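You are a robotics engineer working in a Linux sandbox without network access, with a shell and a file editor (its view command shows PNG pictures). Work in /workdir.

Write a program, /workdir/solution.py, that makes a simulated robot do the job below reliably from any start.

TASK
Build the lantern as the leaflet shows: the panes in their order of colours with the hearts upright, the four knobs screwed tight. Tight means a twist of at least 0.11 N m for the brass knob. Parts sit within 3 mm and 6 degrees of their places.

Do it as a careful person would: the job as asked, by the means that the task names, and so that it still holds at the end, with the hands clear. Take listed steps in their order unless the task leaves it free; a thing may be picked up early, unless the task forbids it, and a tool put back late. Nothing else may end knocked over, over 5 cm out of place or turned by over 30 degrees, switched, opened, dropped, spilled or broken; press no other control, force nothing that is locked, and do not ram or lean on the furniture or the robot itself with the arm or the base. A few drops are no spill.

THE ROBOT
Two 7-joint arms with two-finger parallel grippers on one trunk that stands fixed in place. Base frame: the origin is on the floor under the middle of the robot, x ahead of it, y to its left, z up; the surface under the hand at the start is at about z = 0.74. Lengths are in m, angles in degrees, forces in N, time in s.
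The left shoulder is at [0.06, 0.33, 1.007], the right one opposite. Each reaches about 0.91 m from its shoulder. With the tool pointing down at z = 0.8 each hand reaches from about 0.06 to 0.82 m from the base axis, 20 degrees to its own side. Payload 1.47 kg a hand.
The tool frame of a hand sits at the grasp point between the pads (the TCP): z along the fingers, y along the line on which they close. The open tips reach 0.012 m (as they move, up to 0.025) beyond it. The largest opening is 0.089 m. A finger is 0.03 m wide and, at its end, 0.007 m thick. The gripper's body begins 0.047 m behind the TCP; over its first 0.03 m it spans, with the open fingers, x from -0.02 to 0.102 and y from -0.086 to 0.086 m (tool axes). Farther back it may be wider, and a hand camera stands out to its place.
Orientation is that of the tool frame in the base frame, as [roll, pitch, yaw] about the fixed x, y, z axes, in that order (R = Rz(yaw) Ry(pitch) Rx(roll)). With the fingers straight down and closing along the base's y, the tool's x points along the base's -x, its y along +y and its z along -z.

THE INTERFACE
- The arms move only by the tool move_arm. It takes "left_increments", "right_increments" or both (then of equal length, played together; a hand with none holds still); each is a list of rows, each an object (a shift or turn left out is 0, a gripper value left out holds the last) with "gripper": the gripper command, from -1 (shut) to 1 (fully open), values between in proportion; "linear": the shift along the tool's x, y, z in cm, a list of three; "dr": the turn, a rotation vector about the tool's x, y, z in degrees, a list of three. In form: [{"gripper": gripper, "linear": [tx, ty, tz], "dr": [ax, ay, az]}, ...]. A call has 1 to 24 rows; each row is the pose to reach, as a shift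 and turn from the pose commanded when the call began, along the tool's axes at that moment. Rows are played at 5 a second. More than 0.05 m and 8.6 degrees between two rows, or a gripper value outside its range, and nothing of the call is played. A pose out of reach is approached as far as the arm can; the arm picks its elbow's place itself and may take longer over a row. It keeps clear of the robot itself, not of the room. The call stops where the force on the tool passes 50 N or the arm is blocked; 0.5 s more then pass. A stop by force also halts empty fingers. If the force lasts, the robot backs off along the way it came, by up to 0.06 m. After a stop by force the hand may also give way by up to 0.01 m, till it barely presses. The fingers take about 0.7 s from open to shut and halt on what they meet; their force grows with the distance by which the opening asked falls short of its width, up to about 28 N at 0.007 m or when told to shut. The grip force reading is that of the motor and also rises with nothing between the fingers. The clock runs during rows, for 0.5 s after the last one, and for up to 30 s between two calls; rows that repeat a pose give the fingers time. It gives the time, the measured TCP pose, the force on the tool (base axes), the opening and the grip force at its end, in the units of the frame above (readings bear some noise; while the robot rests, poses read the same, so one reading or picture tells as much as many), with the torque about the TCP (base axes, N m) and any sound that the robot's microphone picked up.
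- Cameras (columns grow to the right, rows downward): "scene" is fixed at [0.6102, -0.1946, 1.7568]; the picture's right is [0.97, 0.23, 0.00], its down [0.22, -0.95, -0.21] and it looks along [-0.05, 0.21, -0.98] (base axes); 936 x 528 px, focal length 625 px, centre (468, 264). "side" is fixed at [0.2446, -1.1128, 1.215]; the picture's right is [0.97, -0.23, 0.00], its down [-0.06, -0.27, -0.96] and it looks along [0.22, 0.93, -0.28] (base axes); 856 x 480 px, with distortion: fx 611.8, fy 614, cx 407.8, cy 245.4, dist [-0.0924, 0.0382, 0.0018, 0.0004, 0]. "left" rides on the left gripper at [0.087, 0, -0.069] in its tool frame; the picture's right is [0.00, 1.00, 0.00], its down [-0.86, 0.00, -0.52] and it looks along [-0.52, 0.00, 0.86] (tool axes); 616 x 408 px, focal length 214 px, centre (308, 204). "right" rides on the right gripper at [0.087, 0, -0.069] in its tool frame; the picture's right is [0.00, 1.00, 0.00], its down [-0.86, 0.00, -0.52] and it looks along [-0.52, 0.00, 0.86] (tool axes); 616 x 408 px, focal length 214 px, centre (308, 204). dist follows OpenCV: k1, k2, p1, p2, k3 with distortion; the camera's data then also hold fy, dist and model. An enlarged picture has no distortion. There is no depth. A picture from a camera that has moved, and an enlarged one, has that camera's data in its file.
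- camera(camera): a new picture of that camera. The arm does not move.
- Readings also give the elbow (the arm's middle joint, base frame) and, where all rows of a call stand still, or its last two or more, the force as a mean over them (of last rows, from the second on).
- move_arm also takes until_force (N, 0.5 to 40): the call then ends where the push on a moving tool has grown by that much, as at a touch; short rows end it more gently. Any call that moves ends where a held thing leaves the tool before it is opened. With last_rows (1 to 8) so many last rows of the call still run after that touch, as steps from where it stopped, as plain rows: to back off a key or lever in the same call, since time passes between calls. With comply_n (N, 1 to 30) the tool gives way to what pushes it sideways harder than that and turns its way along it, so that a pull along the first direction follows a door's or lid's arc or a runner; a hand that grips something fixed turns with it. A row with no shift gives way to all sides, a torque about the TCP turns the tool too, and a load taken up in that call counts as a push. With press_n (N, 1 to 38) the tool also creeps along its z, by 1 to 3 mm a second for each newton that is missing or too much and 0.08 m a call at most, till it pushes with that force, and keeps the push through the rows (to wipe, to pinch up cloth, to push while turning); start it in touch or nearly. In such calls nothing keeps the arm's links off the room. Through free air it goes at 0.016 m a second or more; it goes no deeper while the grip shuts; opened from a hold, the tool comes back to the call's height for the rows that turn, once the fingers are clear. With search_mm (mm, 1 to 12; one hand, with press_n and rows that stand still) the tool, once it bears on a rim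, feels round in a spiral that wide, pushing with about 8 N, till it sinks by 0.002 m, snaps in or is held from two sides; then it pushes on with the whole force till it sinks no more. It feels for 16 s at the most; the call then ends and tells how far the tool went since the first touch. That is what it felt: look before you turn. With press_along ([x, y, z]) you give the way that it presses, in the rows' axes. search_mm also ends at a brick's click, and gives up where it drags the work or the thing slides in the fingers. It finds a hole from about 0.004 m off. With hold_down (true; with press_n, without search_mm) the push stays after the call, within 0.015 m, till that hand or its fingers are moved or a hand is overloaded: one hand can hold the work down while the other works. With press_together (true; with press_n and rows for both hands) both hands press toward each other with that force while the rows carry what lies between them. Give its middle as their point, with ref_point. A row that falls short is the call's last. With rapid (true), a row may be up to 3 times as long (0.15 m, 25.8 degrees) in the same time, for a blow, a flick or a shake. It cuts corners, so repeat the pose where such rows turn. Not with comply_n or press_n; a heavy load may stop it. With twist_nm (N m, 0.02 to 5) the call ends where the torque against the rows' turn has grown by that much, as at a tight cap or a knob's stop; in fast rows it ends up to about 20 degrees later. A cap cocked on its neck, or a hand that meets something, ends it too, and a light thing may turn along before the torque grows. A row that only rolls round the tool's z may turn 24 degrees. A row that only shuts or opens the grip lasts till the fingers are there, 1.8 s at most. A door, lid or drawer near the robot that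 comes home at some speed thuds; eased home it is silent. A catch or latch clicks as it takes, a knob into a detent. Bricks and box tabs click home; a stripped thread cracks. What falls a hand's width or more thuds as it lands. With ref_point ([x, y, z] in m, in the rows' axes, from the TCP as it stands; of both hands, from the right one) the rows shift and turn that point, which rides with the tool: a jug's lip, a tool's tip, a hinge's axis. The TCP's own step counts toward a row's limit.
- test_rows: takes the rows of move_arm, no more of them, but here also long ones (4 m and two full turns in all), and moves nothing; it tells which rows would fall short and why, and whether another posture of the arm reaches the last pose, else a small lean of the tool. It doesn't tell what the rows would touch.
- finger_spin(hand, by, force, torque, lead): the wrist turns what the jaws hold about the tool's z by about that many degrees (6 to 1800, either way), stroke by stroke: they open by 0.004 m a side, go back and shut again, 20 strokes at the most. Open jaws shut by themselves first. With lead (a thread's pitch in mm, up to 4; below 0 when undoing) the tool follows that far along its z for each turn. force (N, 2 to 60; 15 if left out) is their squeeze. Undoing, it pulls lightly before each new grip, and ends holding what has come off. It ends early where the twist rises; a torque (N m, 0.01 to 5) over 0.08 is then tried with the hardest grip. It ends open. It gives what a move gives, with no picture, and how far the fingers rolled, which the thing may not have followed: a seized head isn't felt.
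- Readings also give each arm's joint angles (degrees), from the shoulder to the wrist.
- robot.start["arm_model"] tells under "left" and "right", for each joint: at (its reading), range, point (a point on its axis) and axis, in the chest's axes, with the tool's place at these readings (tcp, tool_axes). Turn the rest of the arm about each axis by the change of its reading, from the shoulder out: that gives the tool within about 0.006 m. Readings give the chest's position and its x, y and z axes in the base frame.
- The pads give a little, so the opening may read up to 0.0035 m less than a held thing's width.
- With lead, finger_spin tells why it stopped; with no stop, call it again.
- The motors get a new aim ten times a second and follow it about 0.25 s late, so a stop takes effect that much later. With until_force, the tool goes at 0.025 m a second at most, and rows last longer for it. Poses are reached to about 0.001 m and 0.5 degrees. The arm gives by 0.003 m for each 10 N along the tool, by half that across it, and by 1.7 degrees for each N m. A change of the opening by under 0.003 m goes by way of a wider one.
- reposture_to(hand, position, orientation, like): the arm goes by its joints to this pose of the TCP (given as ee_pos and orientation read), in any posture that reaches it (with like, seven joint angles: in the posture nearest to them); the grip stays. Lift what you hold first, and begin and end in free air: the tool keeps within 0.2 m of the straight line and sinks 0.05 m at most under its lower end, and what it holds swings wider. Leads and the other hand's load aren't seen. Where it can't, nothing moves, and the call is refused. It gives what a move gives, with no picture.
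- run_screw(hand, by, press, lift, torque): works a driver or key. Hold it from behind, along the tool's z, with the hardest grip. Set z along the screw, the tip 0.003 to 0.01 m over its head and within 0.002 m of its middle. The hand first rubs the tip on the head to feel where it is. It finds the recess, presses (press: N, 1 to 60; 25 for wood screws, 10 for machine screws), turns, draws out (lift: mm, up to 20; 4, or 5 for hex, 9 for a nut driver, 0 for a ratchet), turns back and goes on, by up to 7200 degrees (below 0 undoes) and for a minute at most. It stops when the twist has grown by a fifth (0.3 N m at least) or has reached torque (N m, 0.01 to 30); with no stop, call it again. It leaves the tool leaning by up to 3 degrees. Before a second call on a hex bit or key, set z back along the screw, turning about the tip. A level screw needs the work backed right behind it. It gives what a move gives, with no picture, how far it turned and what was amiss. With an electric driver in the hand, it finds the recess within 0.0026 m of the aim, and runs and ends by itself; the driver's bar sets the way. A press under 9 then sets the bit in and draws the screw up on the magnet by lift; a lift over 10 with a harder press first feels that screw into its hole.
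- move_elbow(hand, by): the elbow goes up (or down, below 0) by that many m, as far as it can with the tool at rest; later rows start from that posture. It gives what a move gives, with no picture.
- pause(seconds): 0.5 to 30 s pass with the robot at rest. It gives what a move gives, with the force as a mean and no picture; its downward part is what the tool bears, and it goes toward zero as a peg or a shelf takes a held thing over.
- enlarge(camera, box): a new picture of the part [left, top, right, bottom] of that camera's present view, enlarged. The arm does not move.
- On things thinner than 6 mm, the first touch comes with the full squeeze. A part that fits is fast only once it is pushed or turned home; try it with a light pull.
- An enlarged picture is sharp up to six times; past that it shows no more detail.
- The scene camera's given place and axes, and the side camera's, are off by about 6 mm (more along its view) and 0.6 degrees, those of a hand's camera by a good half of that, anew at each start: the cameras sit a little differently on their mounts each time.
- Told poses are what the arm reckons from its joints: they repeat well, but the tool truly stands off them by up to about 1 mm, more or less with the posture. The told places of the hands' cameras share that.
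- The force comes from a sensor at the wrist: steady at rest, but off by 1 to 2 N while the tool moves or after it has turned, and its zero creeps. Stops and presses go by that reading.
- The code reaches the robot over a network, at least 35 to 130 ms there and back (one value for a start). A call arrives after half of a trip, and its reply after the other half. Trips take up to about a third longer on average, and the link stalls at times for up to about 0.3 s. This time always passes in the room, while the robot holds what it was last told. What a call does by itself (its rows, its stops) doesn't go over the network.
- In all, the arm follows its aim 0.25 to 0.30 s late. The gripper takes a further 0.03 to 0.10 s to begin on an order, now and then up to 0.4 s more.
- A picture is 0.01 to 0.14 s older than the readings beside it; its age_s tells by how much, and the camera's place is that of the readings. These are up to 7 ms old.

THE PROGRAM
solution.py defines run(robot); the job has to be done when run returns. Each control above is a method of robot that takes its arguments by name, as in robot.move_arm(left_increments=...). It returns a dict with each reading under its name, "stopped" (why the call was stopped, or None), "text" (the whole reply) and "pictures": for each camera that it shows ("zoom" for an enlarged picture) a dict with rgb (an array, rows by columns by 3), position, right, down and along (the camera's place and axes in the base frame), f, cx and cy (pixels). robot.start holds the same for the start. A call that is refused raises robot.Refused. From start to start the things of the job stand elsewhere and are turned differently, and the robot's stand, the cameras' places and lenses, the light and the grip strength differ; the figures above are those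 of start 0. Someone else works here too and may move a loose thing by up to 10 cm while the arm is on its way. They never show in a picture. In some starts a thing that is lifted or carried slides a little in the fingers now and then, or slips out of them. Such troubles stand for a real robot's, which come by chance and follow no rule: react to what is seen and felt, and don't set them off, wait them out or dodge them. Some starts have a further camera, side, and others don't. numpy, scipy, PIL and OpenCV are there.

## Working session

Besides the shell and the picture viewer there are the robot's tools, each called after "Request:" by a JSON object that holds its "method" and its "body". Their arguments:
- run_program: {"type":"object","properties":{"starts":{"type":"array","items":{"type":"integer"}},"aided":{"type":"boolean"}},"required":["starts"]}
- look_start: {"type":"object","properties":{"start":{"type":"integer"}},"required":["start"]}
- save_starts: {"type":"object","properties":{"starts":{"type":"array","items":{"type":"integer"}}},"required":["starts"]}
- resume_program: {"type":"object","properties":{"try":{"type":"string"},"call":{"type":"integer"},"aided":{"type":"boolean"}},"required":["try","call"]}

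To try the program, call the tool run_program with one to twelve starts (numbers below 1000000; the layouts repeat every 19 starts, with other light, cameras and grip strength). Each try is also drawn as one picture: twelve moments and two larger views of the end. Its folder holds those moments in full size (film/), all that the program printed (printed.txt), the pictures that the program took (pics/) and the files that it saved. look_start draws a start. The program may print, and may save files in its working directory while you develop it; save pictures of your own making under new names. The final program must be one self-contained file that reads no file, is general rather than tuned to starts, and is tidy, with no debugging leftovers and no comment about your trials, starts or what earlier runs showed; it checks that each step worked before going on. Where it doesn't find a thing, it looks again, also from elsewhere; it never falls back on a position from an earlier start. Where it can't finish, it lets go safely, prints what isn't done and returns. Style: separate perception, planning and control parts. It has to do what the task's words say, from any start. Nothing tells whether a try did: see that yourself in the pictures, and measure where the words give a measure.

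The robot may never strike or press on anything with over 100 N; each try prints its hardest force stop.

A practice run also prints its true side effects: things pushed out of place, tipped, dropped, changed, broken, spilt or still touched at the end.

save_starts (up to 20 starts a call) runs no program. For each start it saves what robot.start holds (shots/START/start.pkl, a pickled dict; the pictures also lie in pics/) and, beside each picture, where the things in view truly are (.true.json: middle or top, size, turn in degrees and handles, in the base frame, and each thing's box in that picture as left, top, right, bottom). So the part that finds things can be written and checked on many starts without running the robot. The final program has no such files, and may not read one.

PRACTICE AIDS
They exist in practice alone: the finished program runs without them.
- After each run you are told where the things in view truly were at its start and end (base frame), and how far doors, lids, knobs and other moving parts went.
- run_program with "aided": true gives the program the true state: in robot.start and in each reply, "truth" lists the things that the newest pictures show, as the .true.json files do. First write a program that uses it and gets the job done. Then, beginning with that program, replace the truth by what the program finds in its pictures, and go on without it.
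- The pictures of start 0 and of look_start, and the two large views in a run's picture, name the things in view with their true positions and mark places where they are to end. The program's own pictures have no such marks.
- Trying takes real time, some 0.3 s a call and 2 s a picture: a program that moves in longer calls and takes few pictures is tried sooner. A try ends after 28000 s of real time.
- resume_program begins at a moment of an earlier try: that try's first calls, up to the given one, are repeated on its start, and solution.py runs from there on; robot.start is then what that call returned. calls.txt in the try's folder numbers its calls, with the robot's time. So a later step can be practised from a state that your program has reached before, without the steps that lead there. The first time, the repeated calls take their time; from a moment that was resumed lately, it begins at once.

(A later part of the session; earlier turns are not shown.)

```bash
cd /workdir; cat src/30_arm.py src/35_planning.py
```

```text
# ======================================================================================================================
# Planning: what the arms can reach
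# ======================================================================================================================

SHOULDERS = {"left": np.array([0.06, 0.33, 1.007]), "right": np.array([0.06, -0.33, 1.007])}
HANDEDNESS = {"left": 1, "right": -1}
UPPER_ARM, FOREARM, WRIST_OFFSET, WRIST_TO_TCP = 0.2977, 0.3512, 0.076, 0.2468
UPPER_ARM_KINK, FOREARM_KINK = 10.16, 12.75


def azimuth(side, position):
    return bearing(np.asarray(position)[:2] - SHOULDERS[side][:2])


def wrist_roll(side, pose):
    """The last joint's angle for a pose with the fingers about down: zero with the camera facing away."""
    return wrap(yaw_of(pose) - azimuth(side, pose[:3, 3]))


def reach_margin(side, pose):
    """How much farther the arm could stretch its wrist than this tool pose needs."""
    to_flange = apply(pose, (0, 0, -WRIST_TO_TCP)) - SHOULDERS[side]
    along = to_flange @ pose[:3, 2]
    across = np.linalg.norm(to_flange - along * pose[:3, 2])
    return UPPER_ARM + FOREARM - math.hypot(along, across - WRIST_OFFSET)


def plain_posture(side, pose):
    """The joint angles that reach a pose with the fingers down and the elbow straight up."""
    offset = pose[:3, 3] - SHOULDERS[side]
    out, up = math.hypot(offset[0], offset[1]) - WRIST_OFFSET, offset[2] + WRIST_TO_TCP
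    span = min(math.hypot(out, up), UPPER_ARM + FOREARM - MM)
    at_shoulder = math.acos((UPPER_ARM ** 2 + span ** 2 - FOREARM ** 2) / (2 * UPPER_ARM * span))
    at_elbow = math.acos((UPPER_ARM ** 2 + FOREARM ** 2 - span ** 2) / (2 * UPPER_ARM * FOREARM))
    shoulder = 90 - math.degrees(math.atan2(up, out) + at_shoulder) - UPPER_ARM_KINK
    elbow = 180 - math.degrees(at_elbow) + UPPER_ARM_KINK + FOREARM_KINK
    sign = HANDEDNESS[side]
    return [-sign * azimuth(side, pose[:3, 3]), shoulder, 0.0, elbow, 0.0, 180 - shoulder - elbow,
            sign * wrist_roll(side, pose)]


def parking_pose(side):
    """Beside the robot, out of the other hand's way and out of the scene camera's view of the table."""
    sign = HANDEDNESS[side]
    return tool_down((0.32, sign * 0.50, 1.06), sign * 150)


def reach_radius(z):
    """How far from its shoulder a hand reaches at that height with the fingers down."""
    return math.sqrt((UPPER_ARM + FOREARM) ** 2 - (z + WRIST_TO_TCP - SHOULDERS["left"][2]) ** 2) + WRIST_OFFSET


def within_reach(side, pose, margin=4 * MM):
    """The pose, drawn toward the shoulder as far as the arm needs."""
    inward = -toward(azimuth(side, pose[:3, 3]))
    for _ in range(4):
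        pose = moved(pose, inward * max(0.0, margin - reach_margin(side, pose)))
    return pose
# ======================================================================================================================
# Planning: the order of the steps, grasps, free places and routes
# ======================================================================================================================

# A part's place in the base's frame, and from how high above it the part is let down.
Slot = namedtuple("Slot", "name shape pose entry")
# The tool's pose in a thing's frame, the width held, the opening before and after, how much it is disliked, and how
# high over its place the thing has to be let go because the fingers don't fit in.
Grasp = namedtuple("Grasp", "pose width opening cost drop", defaults=[0.0])
# Which hand takes a thing with which grasp, and its tool poses for picking and placing.
Transfer = namedtuple("Transfer", "side grasp pick place cost")
Slide = namedtuple("Slide", "goal swept in_the_way cost")

MOST_ROLL, MOST_LEAN = 168, 62
SIGHTING_GAP = 20 * MM


def leaflet_steps():
    """The leaflet's steps 2 to 9. The base's x axis points away from the robot."""
    def on_rod(corner, z):
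        return upright(0, 0, z, 90 * corner) @ upright(ROD_OFFSET, ROD_OFFSET, 0, 180)

    def in_wall(wall):
        return upright(0, 0, BASE_FLOOR, wall) @ upright(ROD_OFFSET, 0, 0, 90)

    corners = {"back left": 0, "back right": 3, "front right": 2, "front left": 1}
    walls = {"blue": 0, "green": 90, "yellow": -90, "red": 180}
    eaves, top = BASE_FLOOR + POST_HEIGHT, BASE_FLOOR + POST_HEIGHT + ROOF_THICKNESS
    return [*(Slot(f"{name} post", POST, on_rod(k, BASE_FLOOR), ROD_TOP - BASE_FLOOR) for name, k in corners.items()),
            Slot("tea light", LIGHT, upright(0, 0, BASE_FLOOR), RING_TOP - BASE_FLOOR),
            *(Slot(f"{colour} pane", PANES[colour], in_wall(wall), POST_HEIGHT) for colour, wall in walls.items()),
            Slot("roof frame", ROOF, upright(0, 0, eaves), ROD_TOP - eaves),
            *(Slot(f"{name} knob", KNOB, on_rod(k, top), ROD_TOP - top) for name, k in corners.items())]


class Bench:
    """What is believed to be on the table: the lantern so far, the loose parts, their holders and the leaflet."""

    def __init__(self):
        self.table = self.leaflet = self.base = None
        self.holders, self.loose, self.built = [], [], {}
        self.phantoms = []

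    @property
    def lantern(self):
        return [self.base, *self.built.values()]

    @lantern.setter
    def lantern(self, things):
        self.base, self.built = things[0], dict(zip(self.built, things[1:]))

    def things(self, but=()):
        everything = [self.leaflet, *self.lantern, *self.holders, *self.loose]
        return [thing for thing in everything if thing is not None and thing not in but]

    def place_of(self, slot):
        return self.base.pose @ slot.pose

    @property
    def skyline(self):
        """A height at which one passes over everything but the leaflet."""
        tops = [thing.corners[:, 2].max() for thing in self.things(but=[self.leaflet])]
        return max([TABLE_Z + ROD_TOP, *tops]) + 13 * MM


def boxes_of(things):
    """The centres, axes and half sizes of all the things' boxes."""
    boxes = [(apply(thing.pose, (low + high) / 2), thing.pose[:3, :3], (high - low) / 2)
             for thing in things for low, high in thing.shape.bulk]
    return [np.array(column) for column in zip(*boxes)]


def gap_between(first, second):
    """A lower bound of the distance between two sets of boxes."""
    def along_axes(own, other):
        (centres, axes, halves), (other_centres, other_axes, other_halves) = own, other
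        offsets = np.einsum("ikp,ijk->ijp", axes, other_centres[None] - centres[:, None])
        spans = np.einsum("ijpq,jq->ijp", np.abs(np.einsum("ikp,jkq->ijpq", axes, other_axes)), other_halves)
        return np.linalg.norm(np.maximum(np.abs(offsets) - halves[:, None] - spans, 0), axis=2)

    return float(np.maximum(along_axes(first, second), along_axes(second, first).T).min())


def room_for_hand(tool, opening, obstacles):
    return gap_between(boxes_of(hand_at(raised(tool, 4 * MM), opening)), obstacles)


def pinch(point, yaw, tilt, depth, width, slack, cost=0.0):
    """A grasp whose fingertips go by that depth past a point, leaning by tilt about the line on which they close."""
    pose = tool_down(np.array(point) * MM, yaw) @ rigid(turn=(0, tilt, 0)) @ rigid((0, 0, depth * MM - tip_reach(width)))
    return Grasp(pose, width, width + slack * MM, cost + abs(tilt) / 5)


def grasps_of(shape, tilts):
    """Grasps from above on a standing thing, the best liked first."""
    def over_table(height, tilt, spare):
        return (height - spare - 15 * abs(math.sin(math.radians(tilt)))) / math.cos(math.radians(tilt))

    if shape is POST:
        grasps = [pinch((0, 0, 79), yaw, tilt, 17, POST_WIDTH, 18) for yaw in (0, 90, 180, 270) for tilt in tilts]
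    elif shape is ROOF:
        bar = BASE_HALF - ROOF_WINDOW
        grasps = [pinch((0, way * 45.5, 8), 0, 0, 6.8, bar, 16) for way in (1, -1)]
    elif shape is KNOB:
        grasps = [pinch((0, 0, 15.5), 0, tilt, min(11, over_table(15.5, tilt, 2.5)), KNOB_WIDTH, slack, cost)
                  for tilt in tilts for slack, cost in ((16, 0), (7, 1))]
    elif shape is LIGHT:
        grasps = [pinch((0, 0, 14), 0, tilt, min(6, over_table(14, tilt, 2.5)), LIGHT_WIDTH, slack, cost)
                  for tilt in tilts for slack, cost in ((14, 0), (7, 1))]
    elif shape is BASE:
        grasps = [pinch((0, 0, 23.5), 0, 0, 4.8, 2 * RING_RADIUS - MM, 18)]
    else:
        grasps = [pinch((0, 0, 79), 0, tilt, 17, PANE_THICKNESS, 19) for tilt in tilts]
    return sorted(grasps, key=lambda grasp: grasp.cost)


def grasps_across(thing):
    """Grasps across a thing that lies or leans, with the hand upright or leaning along it.

    A knob is nearly as long as it is wide, and may be taken askew too.
    """
    shape, axes = thing.shape, thing.pose[:3, :3].T
    level = unit(np.cross(axes[2], (0, 0, 1)))
    if shape is POST:
        lines, heights, depths = [(min(axes[:2], key=lambda axis: abs(axis[2])), 20)], (80, 20, 65, 35, 50), [8]
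    elif shape is KNOB:
        lines = [(apply(upright(0, 0, 0, skew), level), width) for skew, width in
                 ((0, 22), (18, 24), (-18, 24), (90, 25), (68, 26), (-68, 26), (40, 27), (-40, 27))]
        heights, depths = [14.5], [9]
    elif shape is LIGHT:
        lines, heights, depths = [(level, 37.5)], [12], (14, 7, 4)
    else:
        lines, heights, depths = [(axes[0], 77)], (82, 68, 50, 25), (10, 3)
    grasps, stances = [], [(0, 0), (30, 0), (-30, 0), (45, 0), (-45, 0), (20, -15), (-20, 15)]
    for rank, (across, width) in enumerate(lines):
        down, width = unit(across * across[2] - (0, 0, 1)), width * MM
        for way, (lean, inset), height, depth in itertools.product((1, -1), stances, heights, depths):
            tool = rigid(apply(thing.pose, (0, 0, height * MM)) + depth * MM * down)
            tool[:3, :3] = np.column_stack([way * np.cross(across, down), way * across, down])
            tool = tool @ rigid((inset * MM, 0, 0), (0, lean, 0)) @ rigid((15 * MM * np.sign(lean), 0, -tip_reach(width)))
            cost = abs(lean) / 15 + abs(inset) / 3 + heights.index(height) / 2 + depths.index(depth) + 2 * ((rank + 1) // 2)
            drop = ROD_TOP - height * MM if shape in PANES.values() else 0.0
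            grasps.append(Grasp(inverse(thing.pose) @ tool, width, width + 9 * MM, cost, drop))
    return sorted(grasps, key=lambda grasp: grasp.cost)


def like_poses(shape, pose):
    """The poses in which the thing looks just as it does in the given one."""
    return [pose @ upright(0, 0, 0, turn) for turn in range(0, 360, shape.symmetry or 15)]


def ways_to_take(thing, tilts):
    """The grasps for a thing as it stands or lies, and the poses of it to which they may be applied."""
    if thing.stands:
        grasps = grasps_of(thing.shape, tilts)
        held_at = apply(thing.pose, grasps[0].pose[:3, 3] * (0, 0, 0.9))
        return grasps, like_poses(thing.shape, moved(thing.pose, turn=-lean_of(thing.pose), about=held_at))
    if thing.shape is ROOF:
        return grasps_of(ROOF, tilts), like_poses(ROOF, thing.pose)
    return grasps_across(thing), [thing.pose]


def awkwardness(side, tool, opening, obstacles, rise):
    """How much a tool pose is disliked; infinite if it can't be taken or left upward by that rise."""
    lean, reach = 180 - tilt_of(tool), reach_margin(side, raised(tool, rise))
    if lean > MOST_LEAN or reach < 0 or abs(wrist_roll(side, tool)) > MOST_ROLL:
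        return math.inf
    if lean > 5:
        fingers, camera = hand_at(tool, opening)
        if lowest_of([fingers]) < TABLE_Z - 2 * MM or lowest_of([camera]) < TABLE_Z + 12 * MM:
            return math.inf
    room = room_for_hand(tool, opening, obstacles)
    if room < 2 * MM:
        return math.inf
    return float(3 * ramp(reach, 15 * MM, 0) + 3 * ramp(room, 8 * MM, 2 * MM) + ramp(room, 25 * MM, 0)
                 + ramp(lean, 35, MOST_LEAN) * (1 + 5 * ramp(reach, 60 * MM, 0)))


def plan_transfer(bench, thing, goals, rise, hands, tilts=(0,), facing=None, pose=None):
    """The best way to bring a thing to one of the goal poses, from that rise above it, or None.

    hands gives, for each side, its wrist's present roll and the cost of using it; facing is a point that the camera
    should be turned to at the goal. With a pose, the plan is for the thing as if it were there.
    """
    obstacles, best = boxes_of(bench.things(but=[thing])), None
    grasps, starts = ways_to_take(thing if pose is None else Thing(thing.shape, pose), tilts)
    for grasp, (side, (roll, bother)) in itertools.product(grasps, hands.items()):
        if best and best.cost < grasp.cost:
            break

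        def options(poses, height, drop=0.0):
            rated = [(awkwardness(side, raised(pose @ grasp.pose, drop * pose[2, 2]), grasp.opening, obstacles,
                                  height - drop * pose[2, 2]), pose @ grasp.pose) for pose in poses]
            return [(cost, wrist_roll(side, tool), tool) for cost, tool in rated if cost < math.inf]

        picks = options(starts, 25 * MM)
        places = picks and options(goals, rise, grasp.drop)
        for (first, start, pick), (second, end, place) in itertools.product(picks, places):
            cost = grasp.cost + bother + first + second + (abs(start - roll) + abs(end - start)) / 400
            if facing is not None:
                cost += 0.5 * (1 - unit(facing[:2] - place[:2, 3]) @ place[:2, 0])
            if best is None or cost < best.cost:
                best = Transfer(side, grasp, pick, place, cost)
    return best


def resting_poses(thing, places, side):
    """Lists of poses in which to leave a thing at those places, the best liked first.

    A fallen pane is laid with its top end toward that side's shoulder; a knob or the tea light that is let go at a
    slant drops onto its foot by itself.
    """
    def turned(tipping, yaws):
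        return [upright(*place, yaw + azimuth(side, place)) @ tipping for place in places for yaw in yaws]

    shape, all_round = thing.shape, range(0, 360, 20)
    if shape in PANES.values():
        flat = rigid((0, PANE_HEIGHT / 2, PANE_THICKNESS / 2), (90, 0, 0))
        return [turned(flat, yaws) + turned(flat @ upright(0, 0, 0, 180), yaws) for yaws in ((-120, -90, -60), (-160, -20))]
    if shape is POST:
        return [turned(np.eye(4), all_round) + turned(Thing(POST, np.eye(4)).flipped().pose, all_round)]
    if thing.stands or shape is ROOF:
        return [turned(np.eye(4), all_round)]
    hinge = thing.pose[:3, :3].T @ unit(np.cross((0, 0, 1), thing.pose[:3, 2]))
    radius = 9 * MM if shape is KNOB else LIGHT_WIDTH / 2
    return [turned(rigid((0, 0, radius * math.sin(math.radians(slant))), slant * hinge), all_round)
            for slant in (0, 12, 24, 45, 65, 90)]


def fingertips_on(spot, yaw, lean):
    """The tool pose in which the lowest edge of the shut fingertips lies on the spot."""
    return tool_down(spot, yaw) @ rigid(turn=(0, lean, 0)) @ rigid((15 * MM * np.sign(lean), 0, -tip_reach(0.0)))


def plan_drag(bench, thing):
    """How to draw a fallen thing into the open with the shut fingertips pressed on its top, or None."""
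    obstacles, (centres, axes, halves) = boxes_of(bench.things(but=[thing])), boxes_of([thing])
    shares = np.linspace(0, 1, 9)[1:]

    def room(shift):
        return gap_between((centres + shift, axes, halves - 2.4 * MM), obstacles)

    shifts = [way * MM * toward(yaw) for way in (30, 60, 100, 150) for yaw in range(0, 360, 10)]
    shifts = [shift for shift in shifts if depth_inside(bench.table, thing.middle + shift) > 45 * MM
              and room(shift) > room(0) + 8 * MM and all(room(share * shift) > 0 for share in shares)]
    shifts.sort(key=lambda shift: 0.2 * np.linalg.norm(shift) + 0.1 * shift[0] - min(room(shift), 60 * MM))

    thickness = np.ptp(thing.shape.corners, axis=0).min()
    offsets = (0, 30 * MM, -30 * MM) if thing.shape in PLAIN else [0]
    presses = [(awkwardness(side, tool, 0.0, obstacles, 30 * MM) + abs(offset) / 0.02 + abs(lean) / 30, side, tool)
               for side, offset, yaw, lean in itertools.product(SIDES, offsets, range(0, 360, 15), (0, 25, -25, 45, -45))
               for tool in [fingertips_on(thing.middle + offset * thing.pose[:3, 2] + (0, 0, thickness / 2), yaw, lean)]]
    presses = sorted((press for press in presses if press[0] < math.inf), key=lambda press: press[0])
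    for shift, (cost, side, tool) in itertools.product(shifts, presses[:40]):
        if all(awkwardness(side, moved(tool, share * shift), 0.0, obstacles, 30 * MM) < math.inf for share in shares):
            return Transfer(side, None, tool, moved(tool, shift), cost)
    return None


def plan_steadying(bench, side, knobs):
    """The pose in which that hand rests its shut fingertips on the roof frame, clear of a hand that turns the knobs."""
    turning = [part for knob in knobs for yaw in range(0, 360, 30)
               for part in hand_at(tool_down(apply(knob.pose, (0, 0, 30 * MM)), yaw), 40 * MM)]
    obstacles = boxes_of(turning + bench.things(but=[part for part in bench.lantern if part.shape is not KNOB]))
    spot = apply(bench.base.pose, (0, HANDEDNESS[side] * 48 * MM, BASE_FLOOR + POST_HEIGHT + ROOF_THICKNESS))
    outward = yaw_of(bench.base.pose) + HANDEDNESS[side] * 90
    poses = [fingertips_on(spot, outward + turn, lean) for lean in (-55, -48) for turn in range(-40, 41, 10)]
    return max(poses, key=lambda pose: min(room_for_hand(pose, 0.0, obstacles), reach_margin(side, pose) / 3, 16 * MM)
               - abs(wrap(yaw_of(pose) - HANDEDNESS[side] * 100)) * MM / 30)


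def plan_squaring(bench, side, post):
    """The tool pose in which the sides of the fingers lie against an outer face of the post as it should stand."""
    height, obstacles = POST_HEIGHT - 10 * MM + tip_reach(5 * MM), boxes_of(bench.things(but=[post]))
    poses = [post.pose @ upright(0, 0, 0, face) @ tool_down((-POST_WIDTH / 2 - 15 * MM, 0, height), yaw)
             for face in (0, 90) for yaw in (0, 180)]
    return min(poses, key=lambda pose: awkwardness(side, pose, 5 * MM, obstacles, 40 * MM))


def free_places(bench, thing, room, kept_clear=()):
    """Places on the table with that much room around them."""
    places = level_grid(*WORK_AREA, 10 * MM, TABLE_Z)
    places = places[depth_inside(bench.table, places) > room + 25 * MM]
    for outline in [*map(footprint, bench.things(but=[thing])), *kept_clear]:
        places = places[depth_inside(outline, places) < -room]
    return places


def handy_places(places, side, near, count):
    """A few of the places, apart from each other, that the hand reaches well, those near the point first."""
    places = places[np.linalg.norm(places[:, :2] - SHOULDERS[side][:2], axis=1) < reach_radius(0.95) - 20 * MM]
    chosen = []
    for place in places[np.argsort(np.linalg.norm(places[:, :2] - near[:2], axis=1))]:
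        if len(chosen) < count and all(np.linalg.norm(place - other) > 30 * MM for other in chosen):
            chosen.append(place)
    return chosen


def overstretch(base, shifts):
    """For each shift of the base, by how much the left hand's posts and the right hand's parts lie too far out."""
    def beyond(side, points, z):
        points = apply(base.pose, [(x, y, 0) for x, y in points])[:, :2] + shifts[:, None, :2]
        farthest = np.linalg.norm(points - SHOULDERS[side][:2], axis=2).max(1)
        return np.maximum(farthest - reach_radius(z) + 20 * MM, 0)

    rods, walls = rectangle(ROD_OFFSET, ROD_OFFSET), circle((0, 0), ROD_OFFSET, 4)
    return np.hypot(beyond("left", rods, 0.985), np.maximum(beyond("right", walls, 0.98), beyond("right", rods, 0.94)))


def plan_base_slide(bench):
    """Where to slide the base so that both hands reach it, with the area it sweeps and the small parts in the way."""
    base, slides = bench.base, []
    shifts = level_grid((0, 0), (0.18, 0.18), 5 * MM)
    for turn in (0, -yaw_of(base.pose)):
        shares = np.linspace(0, 1, 16)
        stages = [Thing(BASE, moved(base.pose, turn=(0, 0, share * turn))) for share in shares]
        costs = (overstretch(stages[-1], shifts) / (25 * MM)) ** 2 + np.linalg.norm(shifts, axis=1)
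        costs += 0.1 if turn else 0.04 * shifts.any(1)
        overhangs = depth_inside(bench.table, footprint(stages[-1]) + shifts[:, None, :2]).min(1) < 15 * MM
        costs += 1000 * overhangs * (shifts.any(1) | bool(turn))
        crossed = {}
        for thing in bench.things(but=bench.lantern):
            gaps = np.array([-depth_inside(hull_of(footprint(thing)[:, None] - footprint(stage)), share * shifts)
                             for share, stage in zip(shares, stages)])
            small = thing.shape in (KNOB, LIGHT)
            hit = gaps.min(0) < min((14 if small else 8) * MM, gaps[0, 0] - MM)
            costs += hit * (0.08 if small else 1000) + 0.04 * ramp(gaps[-1], (35 if small else 20) * MM, 0)
            if small:
                crossed[thing] = hit
        best = costs.argmin()
        swept = hull_of([footprint(stage) + share * shifts[best, :2] for share, stage in zip(shares, stages)])
        slides.append(Slide(moved(stages[-1].pose, shifts[best]), swept,
                            [thing for thing, hit in crossed.items() if hit[best]], costs[best]))
    return min(slides, key=lambda slide: slide.cost)


def plan_route(bench, side, start, goal, hang):
    """Stations from one tool pose to another over everything, for a load that hangs that far under the TCP.

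    The hand crosses and turns in front of the leaflet, which is higher than the way.
    """
    z = bench.skyline + hang
    up, over = (within_reach(side, at_height(pose, max(z, pose[2, 3]))) for pose in (start, goal))
    turning = abs(wrap(yaw_of(goal) - yaw_of(start)))
    stations = [within_reach(side, at_height(start, min(up[2, 3], start[2, 3] + 25 * MM)), 0)] \
        if apart(start, up) > MM else []
    stations.append(up)
    if bench.leaflet and (turning > 20 or apart(start, goal) > 30 * MM):
        back = toward(bearing(bench.leaflet.pose[:3, 0]))
        for pose in (up, over):
            stations.append(moved(pose, -back * max(0.0, (pose - bench.leaflet.pose)[:3, 3] @ back + 20 * MM)))
    stations += [over, goal]
    return [station for before, station in zip([start, *stations], stations)
            if station is goal or not np.allclose(before, station, atol=0.3 * MM)]
```

```bash
cd /workdir; cat src/50_skills.py
```

```text
# ======================================================================================================================
# Control: looking, picking, carrying and setting down
# ======================================================================================================================

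# A held thing: its shape, its pose in the tool frame as last seen and as gripped, the grasp and where it was taken.
Load = namedtuple("Load", "shape in_tool gripped grasp origin")

LEANS = (0, 10, -10, 20, -20, 30, -30)
HOPS = [(0, 0), *circle((0, 0), 1.3 * MM, 6)]


class Lost(Trouble):
    """A part is not where it was believed to be."""


class Slipped(Lost):
    """The held part has left the fingers."""


class Worker:
    """The robot at its bench. One hand works; the other waits beside the robot or steadies the lantern."""

    def __init__(self, robot):
        self.link, self.bench = Link(robot), Bench()
        self.hands = {side: Hand(self.link, side) for side in SIDES}
        self.cameras = {side: HandCamera(self.link, hand) for side, hand in self.hands.items()}
        self.scene = SceneCamera(self.link)
        self.side = self.helper = self.load = None

    @property
    def hand(self):
        return self.hands[self.side]

    @property
    def camera(self):
        return self.cameras[self.side]

    @property
    def readiness(self):
        return {side: (hand.roll, 0 if side == self.side else 2) for side, hand in self.hands.items()}

    def side_for(self, thing):
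        """The hand with which to look at a thing."""
        return min(SIDES, key=lambda side: (side == self.helper, np.linalg.norm(thing.middle - SHOULDERS[side])
                                            - 0.15 * (side == self.side)))

    # Moving about

    def hang(self, tool):
        """How far the fingertips, the camera or the load, with room for it to slide, reach under the TCP."""
        things = hand_at(tool, 20 * MM)
        if self.load:
            things.append(Thing(self.load.shape, raised(tool @ self.load.in_tool, -15 * MM)))
        return tool[2, 3] - lowest_of(things)

    def lofty(self, pose):
        """A pose over the given one from which the arm may swing by its joints."""
        pose = tool_down((*pose[:2, 3], max(pose[2, 3], 0.99)), yaw_of(pose))
        return within_reach(self.side, pose, 50 * MM)

    def withdraw(self):
        if self.side:
            self.travel(self.lofty(self.hand.aim), rest=0)
            self.hand.swing_to(parking_pose(self.side))
            self.side = None

    def park(self):
        self.withdraw()
        self.side, self.helper = self.helper, None
        self.withdraw()

    def travel(self, goal, side=None, opening=None, rest=2):
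        """Bring a hand, the working one if none is named, over everything to the goal."""
        if side not in (None, self.side):
            self.withdraw()
            self.side = side
            self.hand.swing_to(self.lofty(goal))
        elif not self.load and self.hand.elbow_swing > 45 and apart(self.hand.aim, goal) > 0.1 and rest:
            self.travel(self.lofty(self.hand.aim), rest=0)
            self.hand.swing_to(self.lofty(goal))
        start = self.hand.aim
        route = plan_route(self.bench, self.side, start, goal, max(self.hang(start), self.hang(goal)))
        self.expect_free(self.hand.go(*route, step=STEADY if self.load else BRISK, rest=rest, opening=opening))

    def expect_free(self, stopped):
        self.check_load()
        if stopped:
            raise Trouble(f"the {self.side} hand was stopped: {stopped}")

    def check_load(self, doubt=False):
        """Raise Slipped if the held thing has left the fingers."""
        if self.load and (doubt or "left the tool" in (self.link.readings.get("stopped") or "")
                          or self.hand.opening < self.load.grasp.width - PAD_GIVE):
            self.hand.play([self.hand.aim] * 5, 0.0)
            if self.hand.opening < PANE_THICKNESS - PAD_GIVE:
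                shape, self.load = self.load.shape, None
                raise Slipped(f"the {shape.name} slipped out of the fingers")

    def rise(self):
        """Straight up, till the hand and its load are over everything."""
        aim = self.hand.aim
        z = max(aim[2, 3], self.bench.skyline + self.hang(aim))
        self.travel(within_reach(self.side, at_height(aim, z)))

    def steady(self, side, pose):
        """Hold the lantern down with that hand's fingertips, and leave them there."""
        self.park()
        self.travel(raised(pose, 14 * MM), side, 0.0)
        hand = self.hand
        if not hand.feel_toward(raised(pose, -6 * MM), 4, 1.5 * MM) or hand.pose[2, 3] > pose[2, 3] + 6 * MM:
            raise Lost("the steadying hand didn't find the roof frame")
        self.expect_free(hand.play([hand.aim] * 8, hold_down=True, **hand.pressing(8)))
        self.side, self.helper = None, side

    # Looking

    def overviews(self):
        """Views of the table: the scene camera's, then the hands' from two places each."""
        self.park()
        yield self.scene.view()
        for side, y in itertools.product(SIDES, (0.28, 0.04)):
            sign = HANDEDNESS[side]
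            self.travel(tool_down((0.52, sign * y, 1.0), sign * 125), side, 0.0)
            yield self.camera.view()

    def viewpoints(self, side, thing, yaw):
        """Two tool poses that show the thing well from different sides, the first about 40 degrees off that yaw."""
        others, rated = self.bench.things(but=[thing]), []
        obstacles = boxes_of(others + self.helping_hand)
        for turn, back in itertools.product(range(-160, 181, 20), (0, 60 * MM)):
            pose = tool_down((thing.middle[0] - back, thing.middle[1], self.bench.skyline + 30 * MM), yaw + turn)
            pose = within_reach(side, pose)
            roll = wrist_roll(side, pose)
            if abs(roll) < MOST_ROLL and room_for_hand(pose, 50 * MM, obstacles) > 12 * MM:
                seen = Outline(self.cameras[side].foreseen(pose, 40 * MM), thing, others).share_seen
                detour = abs(roll - self.hands[side].roll) + abs(roll - wrap(yaw - azimuth(side, pose[:3, 3])))
                rated.append((3 * (1 - seen) + abs(abs(turn) - 40) / 40 + detour / 300 + 5 * back, pose))
        poses = [pose for _, pose in sorted(rated, key=lambda option: option[0])]
        return poses[:1] + [pose for pose in poses if abs(wrap(yaw_of(pose) - yaw_of(poses[0]))) > 70][:1]

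    @property
    def helping_hand(self):
        return hand_at(self.hands[self.helper].pose, 0.0) if self.helper else []

    def beside(self, tool):
        """A tool pose near the given one at which a wide load leaves the lantern in sight."""
        bench, obstacles = self.bench, boxes_of(self.bench.things())

        def merit(pose):
            held, view = Thing(self.load.shape, pose @ self.load.in_tool), self.camera.foreseen(pose, self.hand.opening)
            room = min(room_for_hand(pose, self.hand.opening, obstacles), gap_between(boxes_of([held]), obstacles))
            seen = sum(Outline(view, part, [held, *bench.lantern]).share_seen
                       for part in bench.lantern if part.shape in (BASE, POST))
            return room > 8 * MM, seen

        return max((within_reach(self.side, moved(tool, 0.1 * toward(yaw))) for yaw in range(0, 360, 20)), key=merit)

    def locate(self, thing, side, yaw, opening):
        """Look at a loose part from near by and correct its pose. Returns a view that showed it."""
        bench, views, found = self.bench, [], None
        for pose in self.viewpoints(side, thing, yaw):
            if not found:
                self.travel(pose, side, opening)
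                views.append(self.camera.view([thing], 25 * MM))
                if thing.support and thing.stands and len(views) == 1:
                    found = refind(views[0], thing, bench.things(but=[thing]), 18 * MM)
        found = found or views and pin_down(views, thing, bench.things(but=[thing, *bench.holders]))
        if not found or any(other.shape is thing.shape and np.linalg.norm(other.middle - found.middle) < 10 * MM
                            for other in bench.things(but=[thing])):
            bench.loose.remove(thing)
            bench.phantoms.append(thing)
            raise Lost(f"the {thing.shape.name} is not where it was seen")
        thing.pose, thing.support = found.pose, found.support
        return views[-1]

    def track_lantern(self, view, others=()):
        """Correct the lantern's place by the view. Returns its parts as seen, with the view's own error in height."""
        bench = self.bench
        seen = fit_lantern(view, bench.lantern, [*bench.things(but=bench.lantern), *self.helping_hand, *others])
        if not seen:
            raise Lost("the lantern is not where it was seen")
        bench.lantern = on_table(seen)
        return seen

    def look_at_lantern(self):
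        view = self.camera.view(self.bench.lantern, 8 * MM)
        return view, self.track_lantern(view)

    def look_at_load(self, also=()):
        """Find out how the load truly sits in the fingers. Returns the view, which also shows those things, and it."""
        tool = self.hand.pose
        gripped = Thing(self.load.shape, tool @ self.load.gripped)
        span = [gripped.carried(upright(0, 0, z * MM)) for z in (8, -25)]
        view = self.camera.view([*span, *also], 6 * MM)
        held = fit_in_hand(view, gripped, tool, self.bench.things())
        self.check_load(doubt=held.support < LIKELY)
        self.load = self.load._replace(in_tool=inverse(tool) @ held.pose)
        return view, held

    # Picking and setting down

    def take(self, thing, plan):
        """Pick a loose part up; plan(thing) gives the transfer. Returns the transfer that was begun."""
        transfer = plan(thing)
        views = [self.locate(thing, transfer.side, yaw_of(transfer.pick), transfer.grasp.opening)] if thing.stands else []
        transfer = plan(thing)
        if transfer is None:
            raise Trouble(f"the {thing.shape.name} can't be taken as planned")
        clear = thing.corners[:, 2].max() + 12 * MM + self.hang(transfer.pick)
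        over = within_reach(transfer.side, at_height(transfer.pick, clear), 0)
        self.travel(over, transfer.side, transfer.grasp.opening)

        others, thing.support = self.bench.things(but=[thing]), 0.0
        views, spreads = [*views, self.camera.view([thing], 8 * MM)], resting(thing.shape, 0.5 * MM, 1.0)
        if thing.shape is POST and thing.stands:
            seen = with_grooves(views, thing, others, spreads)
        else:
            seen = fit(views, [thing], spreads, others)[0]
        if support(views[-1], seen, others) < (LIKELY if thing.stands else LIKELY / 2):
            raise Trouble(f"the {thing.shape.name} has moved")
        held_at = apply(transfer.pick, (0, 0, 10 * MM))
        motion = seen.pose @ inverse(thing.pose)
        turn, thing.pose = yaw_of(motion), seen.pose
        if abs(turn) > 20:
            raise Trouble(f"the {thing.shape.name} is turned otherwise than it seemed")
        pick = moved(transfer.pick, (apply(motion, held_at) - held_at) * (1, 1, 0), (0, 0, turn))
        self.close_on(pick, transfer.grasp)

        self.bench.loose.remove(thing)
        origin = pick @ inverse(transfer.grasp.pose)
        in_tool = inverse(at_height(pick, self.hand.pose[2, 3])) @ origin
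        self.load = Load(thing.shape, in_tool, in_tool, transfer.grasp, origin)
        if self.hand.go(within_reach(self.side, raised(pick, 26 * MM), 0), step=5 * MM, until_force=4.5):
            self.check_load()
            self.hand.go(pick, step=5 * MM)
            self.let_go()
            raise Lost(f"the {thing.shape.name} doesn't come free")
        self.check_load()
        return transfer

    def close_on(self, pick, grasp):
        """Go down to the pose with open fingers and shut them; open and come back up if that doesn't feel right."""
        hand, over = self.hand, within_reach(self.side, at_height(pick, self.hand.aim[2, 3]), 0)
        self.expect_free(hand.settle_at(over))
        if hand.feel_toward(pick, 6, 5 * MM) and hand.pose[2, 3] > pick[2, 3] + 2 * MM:
            hand.go(over, step=GENTLE)
            raise Lost("the fingers met something on their way down")
        hand.go(hand.aim, opening=0.0, rest=2)
        if abs(hand.opening - grasp.width) > 3.5 * MM:
            width = hand.opening
            hand.grip(max(grasp.opening, width + 6 * MM))
            hand.go(over, step=GENTLE)
            raise Lost(f"the fingers shut to {width / MM:.0f} mm instead of {grasp.width / MM:.0f}")

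    def tool_for(self, pose):
        """The tool pose that puts the load at that pose."""
        return pose @ inverse(self.load.in_tool)

    @property
    def load_pose(self):
        return self.hand.pose @ self.load.in_tool

    def lower_onto(self, z):
        """Let the load down till it bears. Returns how far over that height its foot has come to rest."""
        hand = self.hand
        for short, step in ((6 * MM, 5 * MM), (-7 * MM, 1.5 * MM)):
            way = self.load_pose[2, 3] - z - short
            touched = way > 0 and hand.feel_toward(raised(hand.aim, -way), 4, step)
            self.check_load()
            if touched:
                return self.load_pose[2, 3] - z
        raise Trouble(f"nothing bears the {self.load.shape.name}")

    def has_room(self, poses):
        """Whether the hand and its load, even if that slides down, pass through those poses without touching anything."""
        obstacles = boxes_of([*self.bench.things(), *self.helping_hand])
        for tool in poses:
            moving = [*hand_at(tool, self.load.grasp.width), Thing(self.load.shape, raised(tool @ self.load.in_tool, -12 * MM))]
            if lowest_of(moving) < TABLE_Z + 3 * MM or gap_between(boxes_of(moving), obstacles) < 5 * MM:
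                return False
        return True

    def let_go(self):
        opening, self.load = self.load.grasp.opening if self.load else self.hand.opening + 10 * MM, None
        self.hand.grip(opening)
        self.rise()

    def set_down(self, pose):
        """Leave the load at that pose on the table or in its holder, where it is a loose part again."""
        for lift in (0, 25 * MM):
            low = [within_reach(self.side, raised(tool, lift), 0) for tool in (self.hand.aim, self.tool_for(raised(pose, 26 * MM)))]
            if self.has_room(self.hand.path(low, GENTLE)[2:]):
                self.expect_free(self.hand.go(*low, step=STEADY, rest=2))
                break
        else:
            self.travel(within_reach(self.side, self.tool_for(at_height(pose, self.bench.skyline))))
        self.look_at_load()
        for hop in HOPS:
            stopped = self.hand.settle_at(within_reach(self.side, self.tool_for(moved(pose, (*hop, 26 * MM))), 0))
            self.check_load()
            if not stopped and self.lower_onto(pose[2, 3]) < 8 * MM:
                break
            self.look_at_load()
            if self.load_pose[2, 3] < pose[2, 3] + 8 * MM:
                break
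        thing = Thing(self.load.shape, pose)
        self.bench.loose.append(thing.flipped() if thing.shape is POST and tilt_of(pose) > 90 else thing)
        self.let_go()

    def put_aside(self, thing, side, kept_clear=(), useful=None):
        """Move a loose part to a free place near by where that hand reaches it, standing it up if it can be.

        useful(thing, pose), if given, tells whether leaving it in that pose would be of any help.
        """
        def plan(thing):
            return plan_transfer(self.bench, thing, goals, 30 * MM, self.readiness, LEANS)

        for room in np.array([45, 30, 15]) * MM + np.linalg.norm(thing.shape.corners[0, :2]):
            places = handy_places(free_places(self.bench, thing, room, kept_clear), side, thing.middle, 12 if useful else 6)
            for goals in resting_poses(thing, places, side):
                if useful and plan(thing):
                    goals = [goal for goal in goals if useful(thing, goal)]
                if plan(thing):
                    transfer = self.take(thing, plan)
                    return self.set_down(transfer.place @ inverse(transfer.grasp.pose))
        return self.drag_out(thing)

    def drag_out(self, thing):
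        """Draw a fallen part out of a place where the fingers can't get round it."""
        drag = None if thing.stands else plan_drag(self.bench, thing)
        if drag is None:
            raise Trouble(f"there is no way to move the {thing.shape.name}")
        self.travel(raised(drag.pick, 15 * MM), drag.side, 0.0)
        hand, shift, thing.support = self.hand, (drag.place - drag.pick)[:3, 3], 0.0
        if hand.feel_toward(raised(drag.pick, -5 * MM), 3, 1.5 * MM):
            hand.go(moved(hand.aim, shift), step=5 * MM, **hand.pressing(5))
            thing.pose = moved(thing.pose, shift)
        self.rise()

    def free_hand(self):
        """Put the load back, or let go of whatever the fingers hold."""
        if self.load:
            self.set_down(self.load.origin)
        elif self.side:
            self.let_go()
```

```bash
cd /workdir; cat src/40_control.py src/55_fitting.py
```

```text
# ======================================================================================================================
# Control
# ======================================================================================================================

WIDEST = 0.089
ROWS_PER_CALL = 24
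ROW_TURN, ROW_ROLL = 8.0, 22.0
BRISK, STEADY, GENTLE = 0.045, 0.03, 0.01


class Link:
    """The robot's controls, with the newest readings kept."""

    def __init__(self, robot):
        self.robot = robot
        self.readings = robot.start
        if "left_ee_pos" not in self.readings:
            self.call("pause", seconds=0.5)

    def call(self, control, **arguments):
        try:
            reply = getattr(self.robot, control)(**arguments)
        except self.robot.Refused as refusal:
            raise Trouble(f"the robot refused {control}: {refusal}") from refusal
        if "left_ee_pos" in reply:
            self.readings = reply
        return reply


class Hand:
    """One arm with its gripper. Rows count from the commanded pose, so that pose is kept track of as `aim`."""

    def __init__(self, link, side):
        self.link, self.side = link, side
        self.aim = self.pose

    def reading(self, name):
        return self.link.readings[f"{self.side}_{name}"]

    @property
    def pose(self):
        pose = rigid(self.reading("ee_pos"))
        pose[:3, :3] = Rotation.from_euler("xyz", self.reading("orientation"), degrees=True).as_matrix()
        return pose

    @property
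    def opening(self):
        return self.reading("grip_width")

    @property
    def force(self):
        return np.array(self.reading("wrist_force"))

    @property
    def elbow_swing(self):
        return abs(self.reading("joint angles")[2])

    @property
    def roll(self):
        return HANDEDNESS[self.side] * self.reading("joint angles")[6]

    def pressing(self, force):
        """The options of a move during which the hand presses straight down."""
        return {"press_n": force, "press_along": (-self.aim[2, :3]).tolist()}

    def play(self, poses, opening=None, **options):
        """Play poses as rows. Returns why the robot stopped early, or None."""
        for first in range(0, len(poses), ROWS_PER_CALL):
            batch = poses[first:first + ROWS_PER_CALL]
            steps = [inverse(self.aim) @ pose for pose in batch]
            rows = [{"linear": (100 * step[:3, 3]).tolist(), "dr": turn_of(step).tolist()} for step in steps]
            if opening is not None:
                rows[0]["gripper"] = float(np.clip(2 * opening / WIDEST - 1, -1, 1))
            stopped = self.link.call("move_arm", **{f"{self.side}_increments": rows}, **options)["stopped"]
            if stopped and "on the row's line" in stopped:
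                self.aim = nearest_on_path([self.aim] + batch, self.pose)
            elif stopped or "press_n" in options or np.linalg.norm((self.pose - batch[-1])[:3, 3]) > 6 * MM:
                self.aim = self.pose
            else:
                self.aim = batch[-1]
            if stopped:
                return stopped
        return None

    def path(self, stations, step):
        """Poses on straight lines through the stations, rolling the way round that the wrist allows."""
        poses, start = [], self.aim
        facing = azimuth(self.side, start[:3, 3]) + self.roll
        yaw = facing + wrap(yaw_of(start) - facing)
        for station in stations:
            roll = wrap(yaw_of(station) - yaw)
            twist = yaw + roll - azimuth(self.side, station[:3, 3])
            if abs(twist) > 180 and (abs(roll) > 10 or apart(start, station) > 0.03):
                roll -= math.copysign(360, twist)
            poses += straight_path(start, station, roll, step)
            start, yaw = station, yaw + roll
        return poses

    def go(self, *stations, step=BRISK, rest=0, opening=None, **options):
        stopped = self.play(self.path(stations, step) + [stations[-1]] * rest, opening, **options)
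        if rest and not stopped:
            self.aim = blend(self.aim, self.pose, 0.3 + 0.6 * ramp(apart(self.aim, self.pose), 0.4 * MM, 1.2 * MM))
        return stopped

    def settle_at(self, pose, point=(0, 0, 0), tolerance=0.5 * MM):
        """Come to rest at a pose, correcting till that point of the tool is within the tolerance, seen from above."""
        for _ in range(3):
            stopped = self.go(pose, step=GENTLE, rest=3, until_force=7)
            if stopped or np.linalg.norm((apply(self.pose, point) - apply(pose, point))[:2]) < tolerance:
                break
        return stopped

    def feel_toward(self, pose, force, step):
        """Move toward a pose till something pushes back with that force. Returns whether it did."""
        before = self.force
        return bool(self.go(pose, step=step, until_force=force)) or self.force[2] - before[2] > force

    def roll_by(self, angle, rest=0, **options):
        """Turn clockwise about the tool's upright axis. Returns why the robot stopped early, or None."""
        start = self.aim
        shares = [*eased(abs(angle) / ROW_ROLL), *[1.0] * rest]
        stopped = self.play([start @ rigid(turn=(0, 0, share * angle)) for share in shares], **options)
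        if stopped:
            self.go(tool_down(start[:3, 3], yaw_of(self.aim)), step=GENTLE)
        return stopped

    def spin_till(self, twist, pitch):
        """Screw what lies between the fingers a little farther in. Returns whether that twist was reached."""
        stopped = self.link.call("finger_spin", hand=self.side, by=110, force=60, torque=twist, lead=pitch / MM)["stopped"]
        self.aim = self.pose
        return "rose to the torque" in (stopped or "")

    def grip(self, opening):
        self.play([self.aim], opening)
        return self.opening

    def swing_to(self, pose):
        """Go by the joints to a pose high over the table, ending with the elbow straight up."""
        angles = Rotation.from_matrix(pose[:3, :3]).as_euler("xyz", degrees=True)
        try:
            self.link.call("reposture_to", hand=self.side, position=pose[:3, 3].tolist(),
                           orientation=angles.tolist(), like=plain_posture(self.side, pose))
            self.link.call("pause", seconds=0.5)
            self.aim = self.pose
        except Trouble:
            self.go(pose)


def blend(first, second, share):
    change = inverse(first) @ second
    return first @ rigid(share * change[:3, 3], share * turn_of(change))


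def eased(count):
    """Shares of a way, for rows at most 1 / count long that start and end softly."""
    ramp = [0.35, 0.7] if count > 1.5 else []
    lengths = np.array(ramp + [1.0] * max(math.ceil(count - 2 * sum(ramp)), 0 if ramp else 1) + ramp[::-1])
    return np.cumsum(lengths) / lengths.sum()


def straight_path(start, end, roll, step):
    """Poses for the rows from start to end, with that much roll about the vertical."""
    way, yaw, lean = end[:3, 3] - start[:3, 3], yaw_of(start), lean_of(start)
    leaning = lean_of(end) - lean
    only_rolls = np.linalg.norm(way) < 1e-6 and np.linalg.norm(leaning) < 1e-4
    turn_rows = (abs(roll) + np.linalg.norm(leaning)) / (ROW_ROLL if only_rolls else ROW_TURN)
    return [moved(tool_down(start[:3, 3] + share * way, yaw + share * roll), turn=lean + share * leaning)
            for share in eased(max(np.linalg.norm(way) / step, turn_rows))]


def nearest_on_path(poses, pose):
    """The pose on a chain of rows whose position is nearest to that of the given one."""
    options = []
    for start, end in zip(poses, poses[1:]):
        way = end[:3, 3] - start[:3, 3]
        share = np.clip((pose[:3, 3] - start[:3, 3]) @ way / max(way @ way, 1e-12), 0, 1)
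        options.append(blend(start, end, share))
    return min(options, key=lambda option: np.linalg.norm((option - pose)[:3, 3]))
# ======================================================================================================================
# Control: fitting the parts together
# ======================================================================================================================

TOUCH = 2.2
SIDE_STEPS = np.array([0, 0.6, -0.6, 1.2, -1.2, 1.8, -1.8]) * MM
PANE_SLANT = 4.5
THREAD_PITCH, KNOB_MOUTH = 0.8 * MM, 2 * MM
KNOB_TRAVEL = ROD_TOP - KNOB_MOUTH - THREAD_PITCH - BASE_FLOOR - POST_HEIGHT - ROOF_THICKNESS
SEATING_TWIST, TIGHTENING_TWISTS = 0.15, (0.2, 0.17, 0.14)


def advances(worker, start, end, leading=(0, 0, 0)):
    """Bring the tool from start to end, with that point of the load leading. Comes back if it meets something."""
    hand = worker.hand
    worker.expect_free(hand.settle_at(start, apply(worker.load.in_tool, leading), 0.4 * MM))
    blocked = hand.feel_toward(end, TOUCH, 1.1 * MM)
    worker.check_load()
    if blocked:
        worker.expect_free(hand.go(start, step=GENTLE))
    return not blocked


def seat(worker, goal):
    """Let a load that has entered down to its place."""
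    for _ in range(3):
        if worker.lower_onto(goal[2, 3]) < worker.load.grasp.drop + 4 * MM:
            return
        worker.expect_free(worker.hand.go(raised(worker.hand.aim, 2 * MM), step=GENTLE, rest=1))
        worker.look_at_load()
    raise Trouble(f"the {worker.load.shape.name} sticks on its way down")


def thread_on(worker, slot, goal):
    """A post or the roof frame onto the rods, or the tea light into its ring."""
    for hop in HOPS:
        mouth = worker.tool_for(moved(goal, (*hop, slot.entry)))
        if advances(worker, raised(mouth, 2.5 * MM), raised(mouth, -min(4.5 * MM, 0.6 * slot.entry))):
            return seat(worker, goal)
    raise Trouble(f"the {slot.name} doesn't go in")


def slide_in(worker, goal, near, far):
    """A pane into the grooves whose bottoms end at those two points, one lower corner after the other.

    Slanted in its own plane, the pane has to meet only one groove at a time, and has play along its width.
    """
    along = unit((near - far) * (1, 1, 0))
    across = np.cross((0, 0, 1), along)
    way = np.sign(goal[:3, 0] @ along)
    corner = np.array([way * PANE_WIDTH / 2, 0, 0])

    def tool_at(point, swing=0.0, slant=PANE_SLANT):
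        """The slanted pane with its low corner at the point and its other end swung aside by that much."""
        level = upright(*point, bearing(way * along) - math.degrees(swing / PANE_WIDTH))
        return worker.tool_for(level @ rigid(turn=(0, way * slant, 0)) @ rigid(-corner))

    up, drop = np.array([0, 0, MM]), PANE_WIDTH * math.sin(math.radians(PANE_SLANT)) / MM
    for offset in SIDE_STEPS:
        mouth = near + offset * across - 2.5 * MM * along
        if advances(worker, tool_at(mouth + 2.5 * up), tool_at(mouth - 3.5 * up), corner):
            break
    else:
        raise Trouble("the pane's first corner doesn't find its groove")
    centred = mouth + along * (((near + far) / 2 - mouth) @ along + PANE_WIDTH / 2)
    for push, swing in [*itertools.product([0.5 * MM], SIDE_STEPS[:3]), *itertools.product([2.5 * MM], SIDE_STEPS)]:
        inside = centred + push * along - drop * up
        if advances(worker, tool_at(inside + 2.3 * up, swing), tool_at(inside - 3.5 * up - 0.5 * MM * along, swing), -corner):
            break
    else:
        raise Trouble("the pane's second corner doesn't find its groove")
    level = tool_at(inside - 14 * up - 0.7 * MM * along, swing, 0.0)
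    worker.expect_free(worker.hand.go(level, step=4 * MM, until_force=8))
    seat(worker, goal)


def push_square(worker, post):
    """Push a post that has turned on its rod square again, with the sides of the fingers against its face."""
    touching = plan_squaring(worker.bench, worker.side, post)
    inward = unit((post.pose - touching)[:3, 3] * (1, 1, 0))
    start = moved(touching, -8 * MM * inward)
    worker.travel(raised(start, 25 * MM), opening=5 * MM)
    if not worker.hand.settle_at(start):
        worker.hand.go(moved(touching, 2 * MM * inward), step=1.5 * MM, rest=1, until_force=6)
    worker.hand.go(at_height(start, worker.hand.aim[2, 3]), step=GENTLE)
    worker.rise()


def set_on_rod(worker, slot, goal):
    """Rest the knob's mouth on its rod."""
    hand, top = worker.hand, goal[2, 3] + slot.entry
    for hop in HOPS:
        start = worker.tool_for(moved(goal, (*hop, slot.entry + 2 * MM)))
        worker.expect_free(hand.settle_at(start))
        touched = hand.feel_toward(raised(start, -7.5 * MM), TOUCH, 1.2 * MM)
        worker.check_load()
        if touched and worker.load_pose[2, 3] < top - 0.4 * KNOB_MOUTH:
            return
        worker.expect_free(hand.go(start, step=GENTLE))
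    raise Trouble("the knob doesn't go onto its rod")


def thread_catches(hand):
    """Give the knob on its rod a first turn and try it with a light pull. If it comes off, it ends clear of the rod."""
    resting_at = hand.pose[2, 3]
    hand.play([at_height(hand.aim, resting_at - 1.5 * MM)])
    hand.roll_by(hand.roll + MOST_ROLL, twist_nm=SEATING_TWIST)
    turned = at_height(hand.aim, resting_at - THREAD_PITCH)
    hand.play([turned] * 4, KNOB_WIDTH + 4 * MM)
    slack = hand.force[2]
    hand.grip(0.0)
    for pull in (2 * MM, 5 * MM):
        hand.play([raised(turned, pull / 2)] + [raised(turned, pull)] * 3)
        if slack - hand.force[2] > 1.5:
            hand.play([raised(turned, pull / 2), turned])
            return True
    return False


def take_new_hold(worker, opening, hold):
    """Open, roll back as far as the wrist goes, centre on the position of the pose hold and shut on the knob."""
    hand = worker.hand
    if hand.roll < MOST_ROLL - 20:
        hand.grip(opening)
        worker.expect_free(hand.roll_by(hand.roll - MOST_ROLL, rest=2))
    if apart(hand.pose, hold) > 0.7 * MM:
        worker.expect_free(hand.go(moved(hand.aim, (hold - hand.pose)[:3, 3]), step=GENTLE))
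    if abs(hand.grip(0.0) - KNOB_WIDTH) > 3.5 * MM:
        raise Lost("the fingers have lost the knob")


def screw_tight(worker, opening, hold):
    """Turn the held knob down in long strokes, then on till it bears a twist well over the one that counts as tight.

    The lesser twists are for fingers that slip on the knob before the greatest is reached.
    """
    hand, to_go = worker.hand, 360 * KNOB_TRAVEL / THREAD_PITCH
    for _ in range(12):
        take_new_hold(worker, opening, hold)
        stroke = hand.roll + MOST_ROLL
        stopped = hand.roll_by(stroke, twist_nm=SEATING_TWIST)
        to_go -= stroke
        if (stopped or to_go < 0) and any(hand.spin_till(twist, THREAD_PITCH) for twist in TIGHTENING_TWISTS):
            return
    raise Trouble("the knob turns without getting tight")
```

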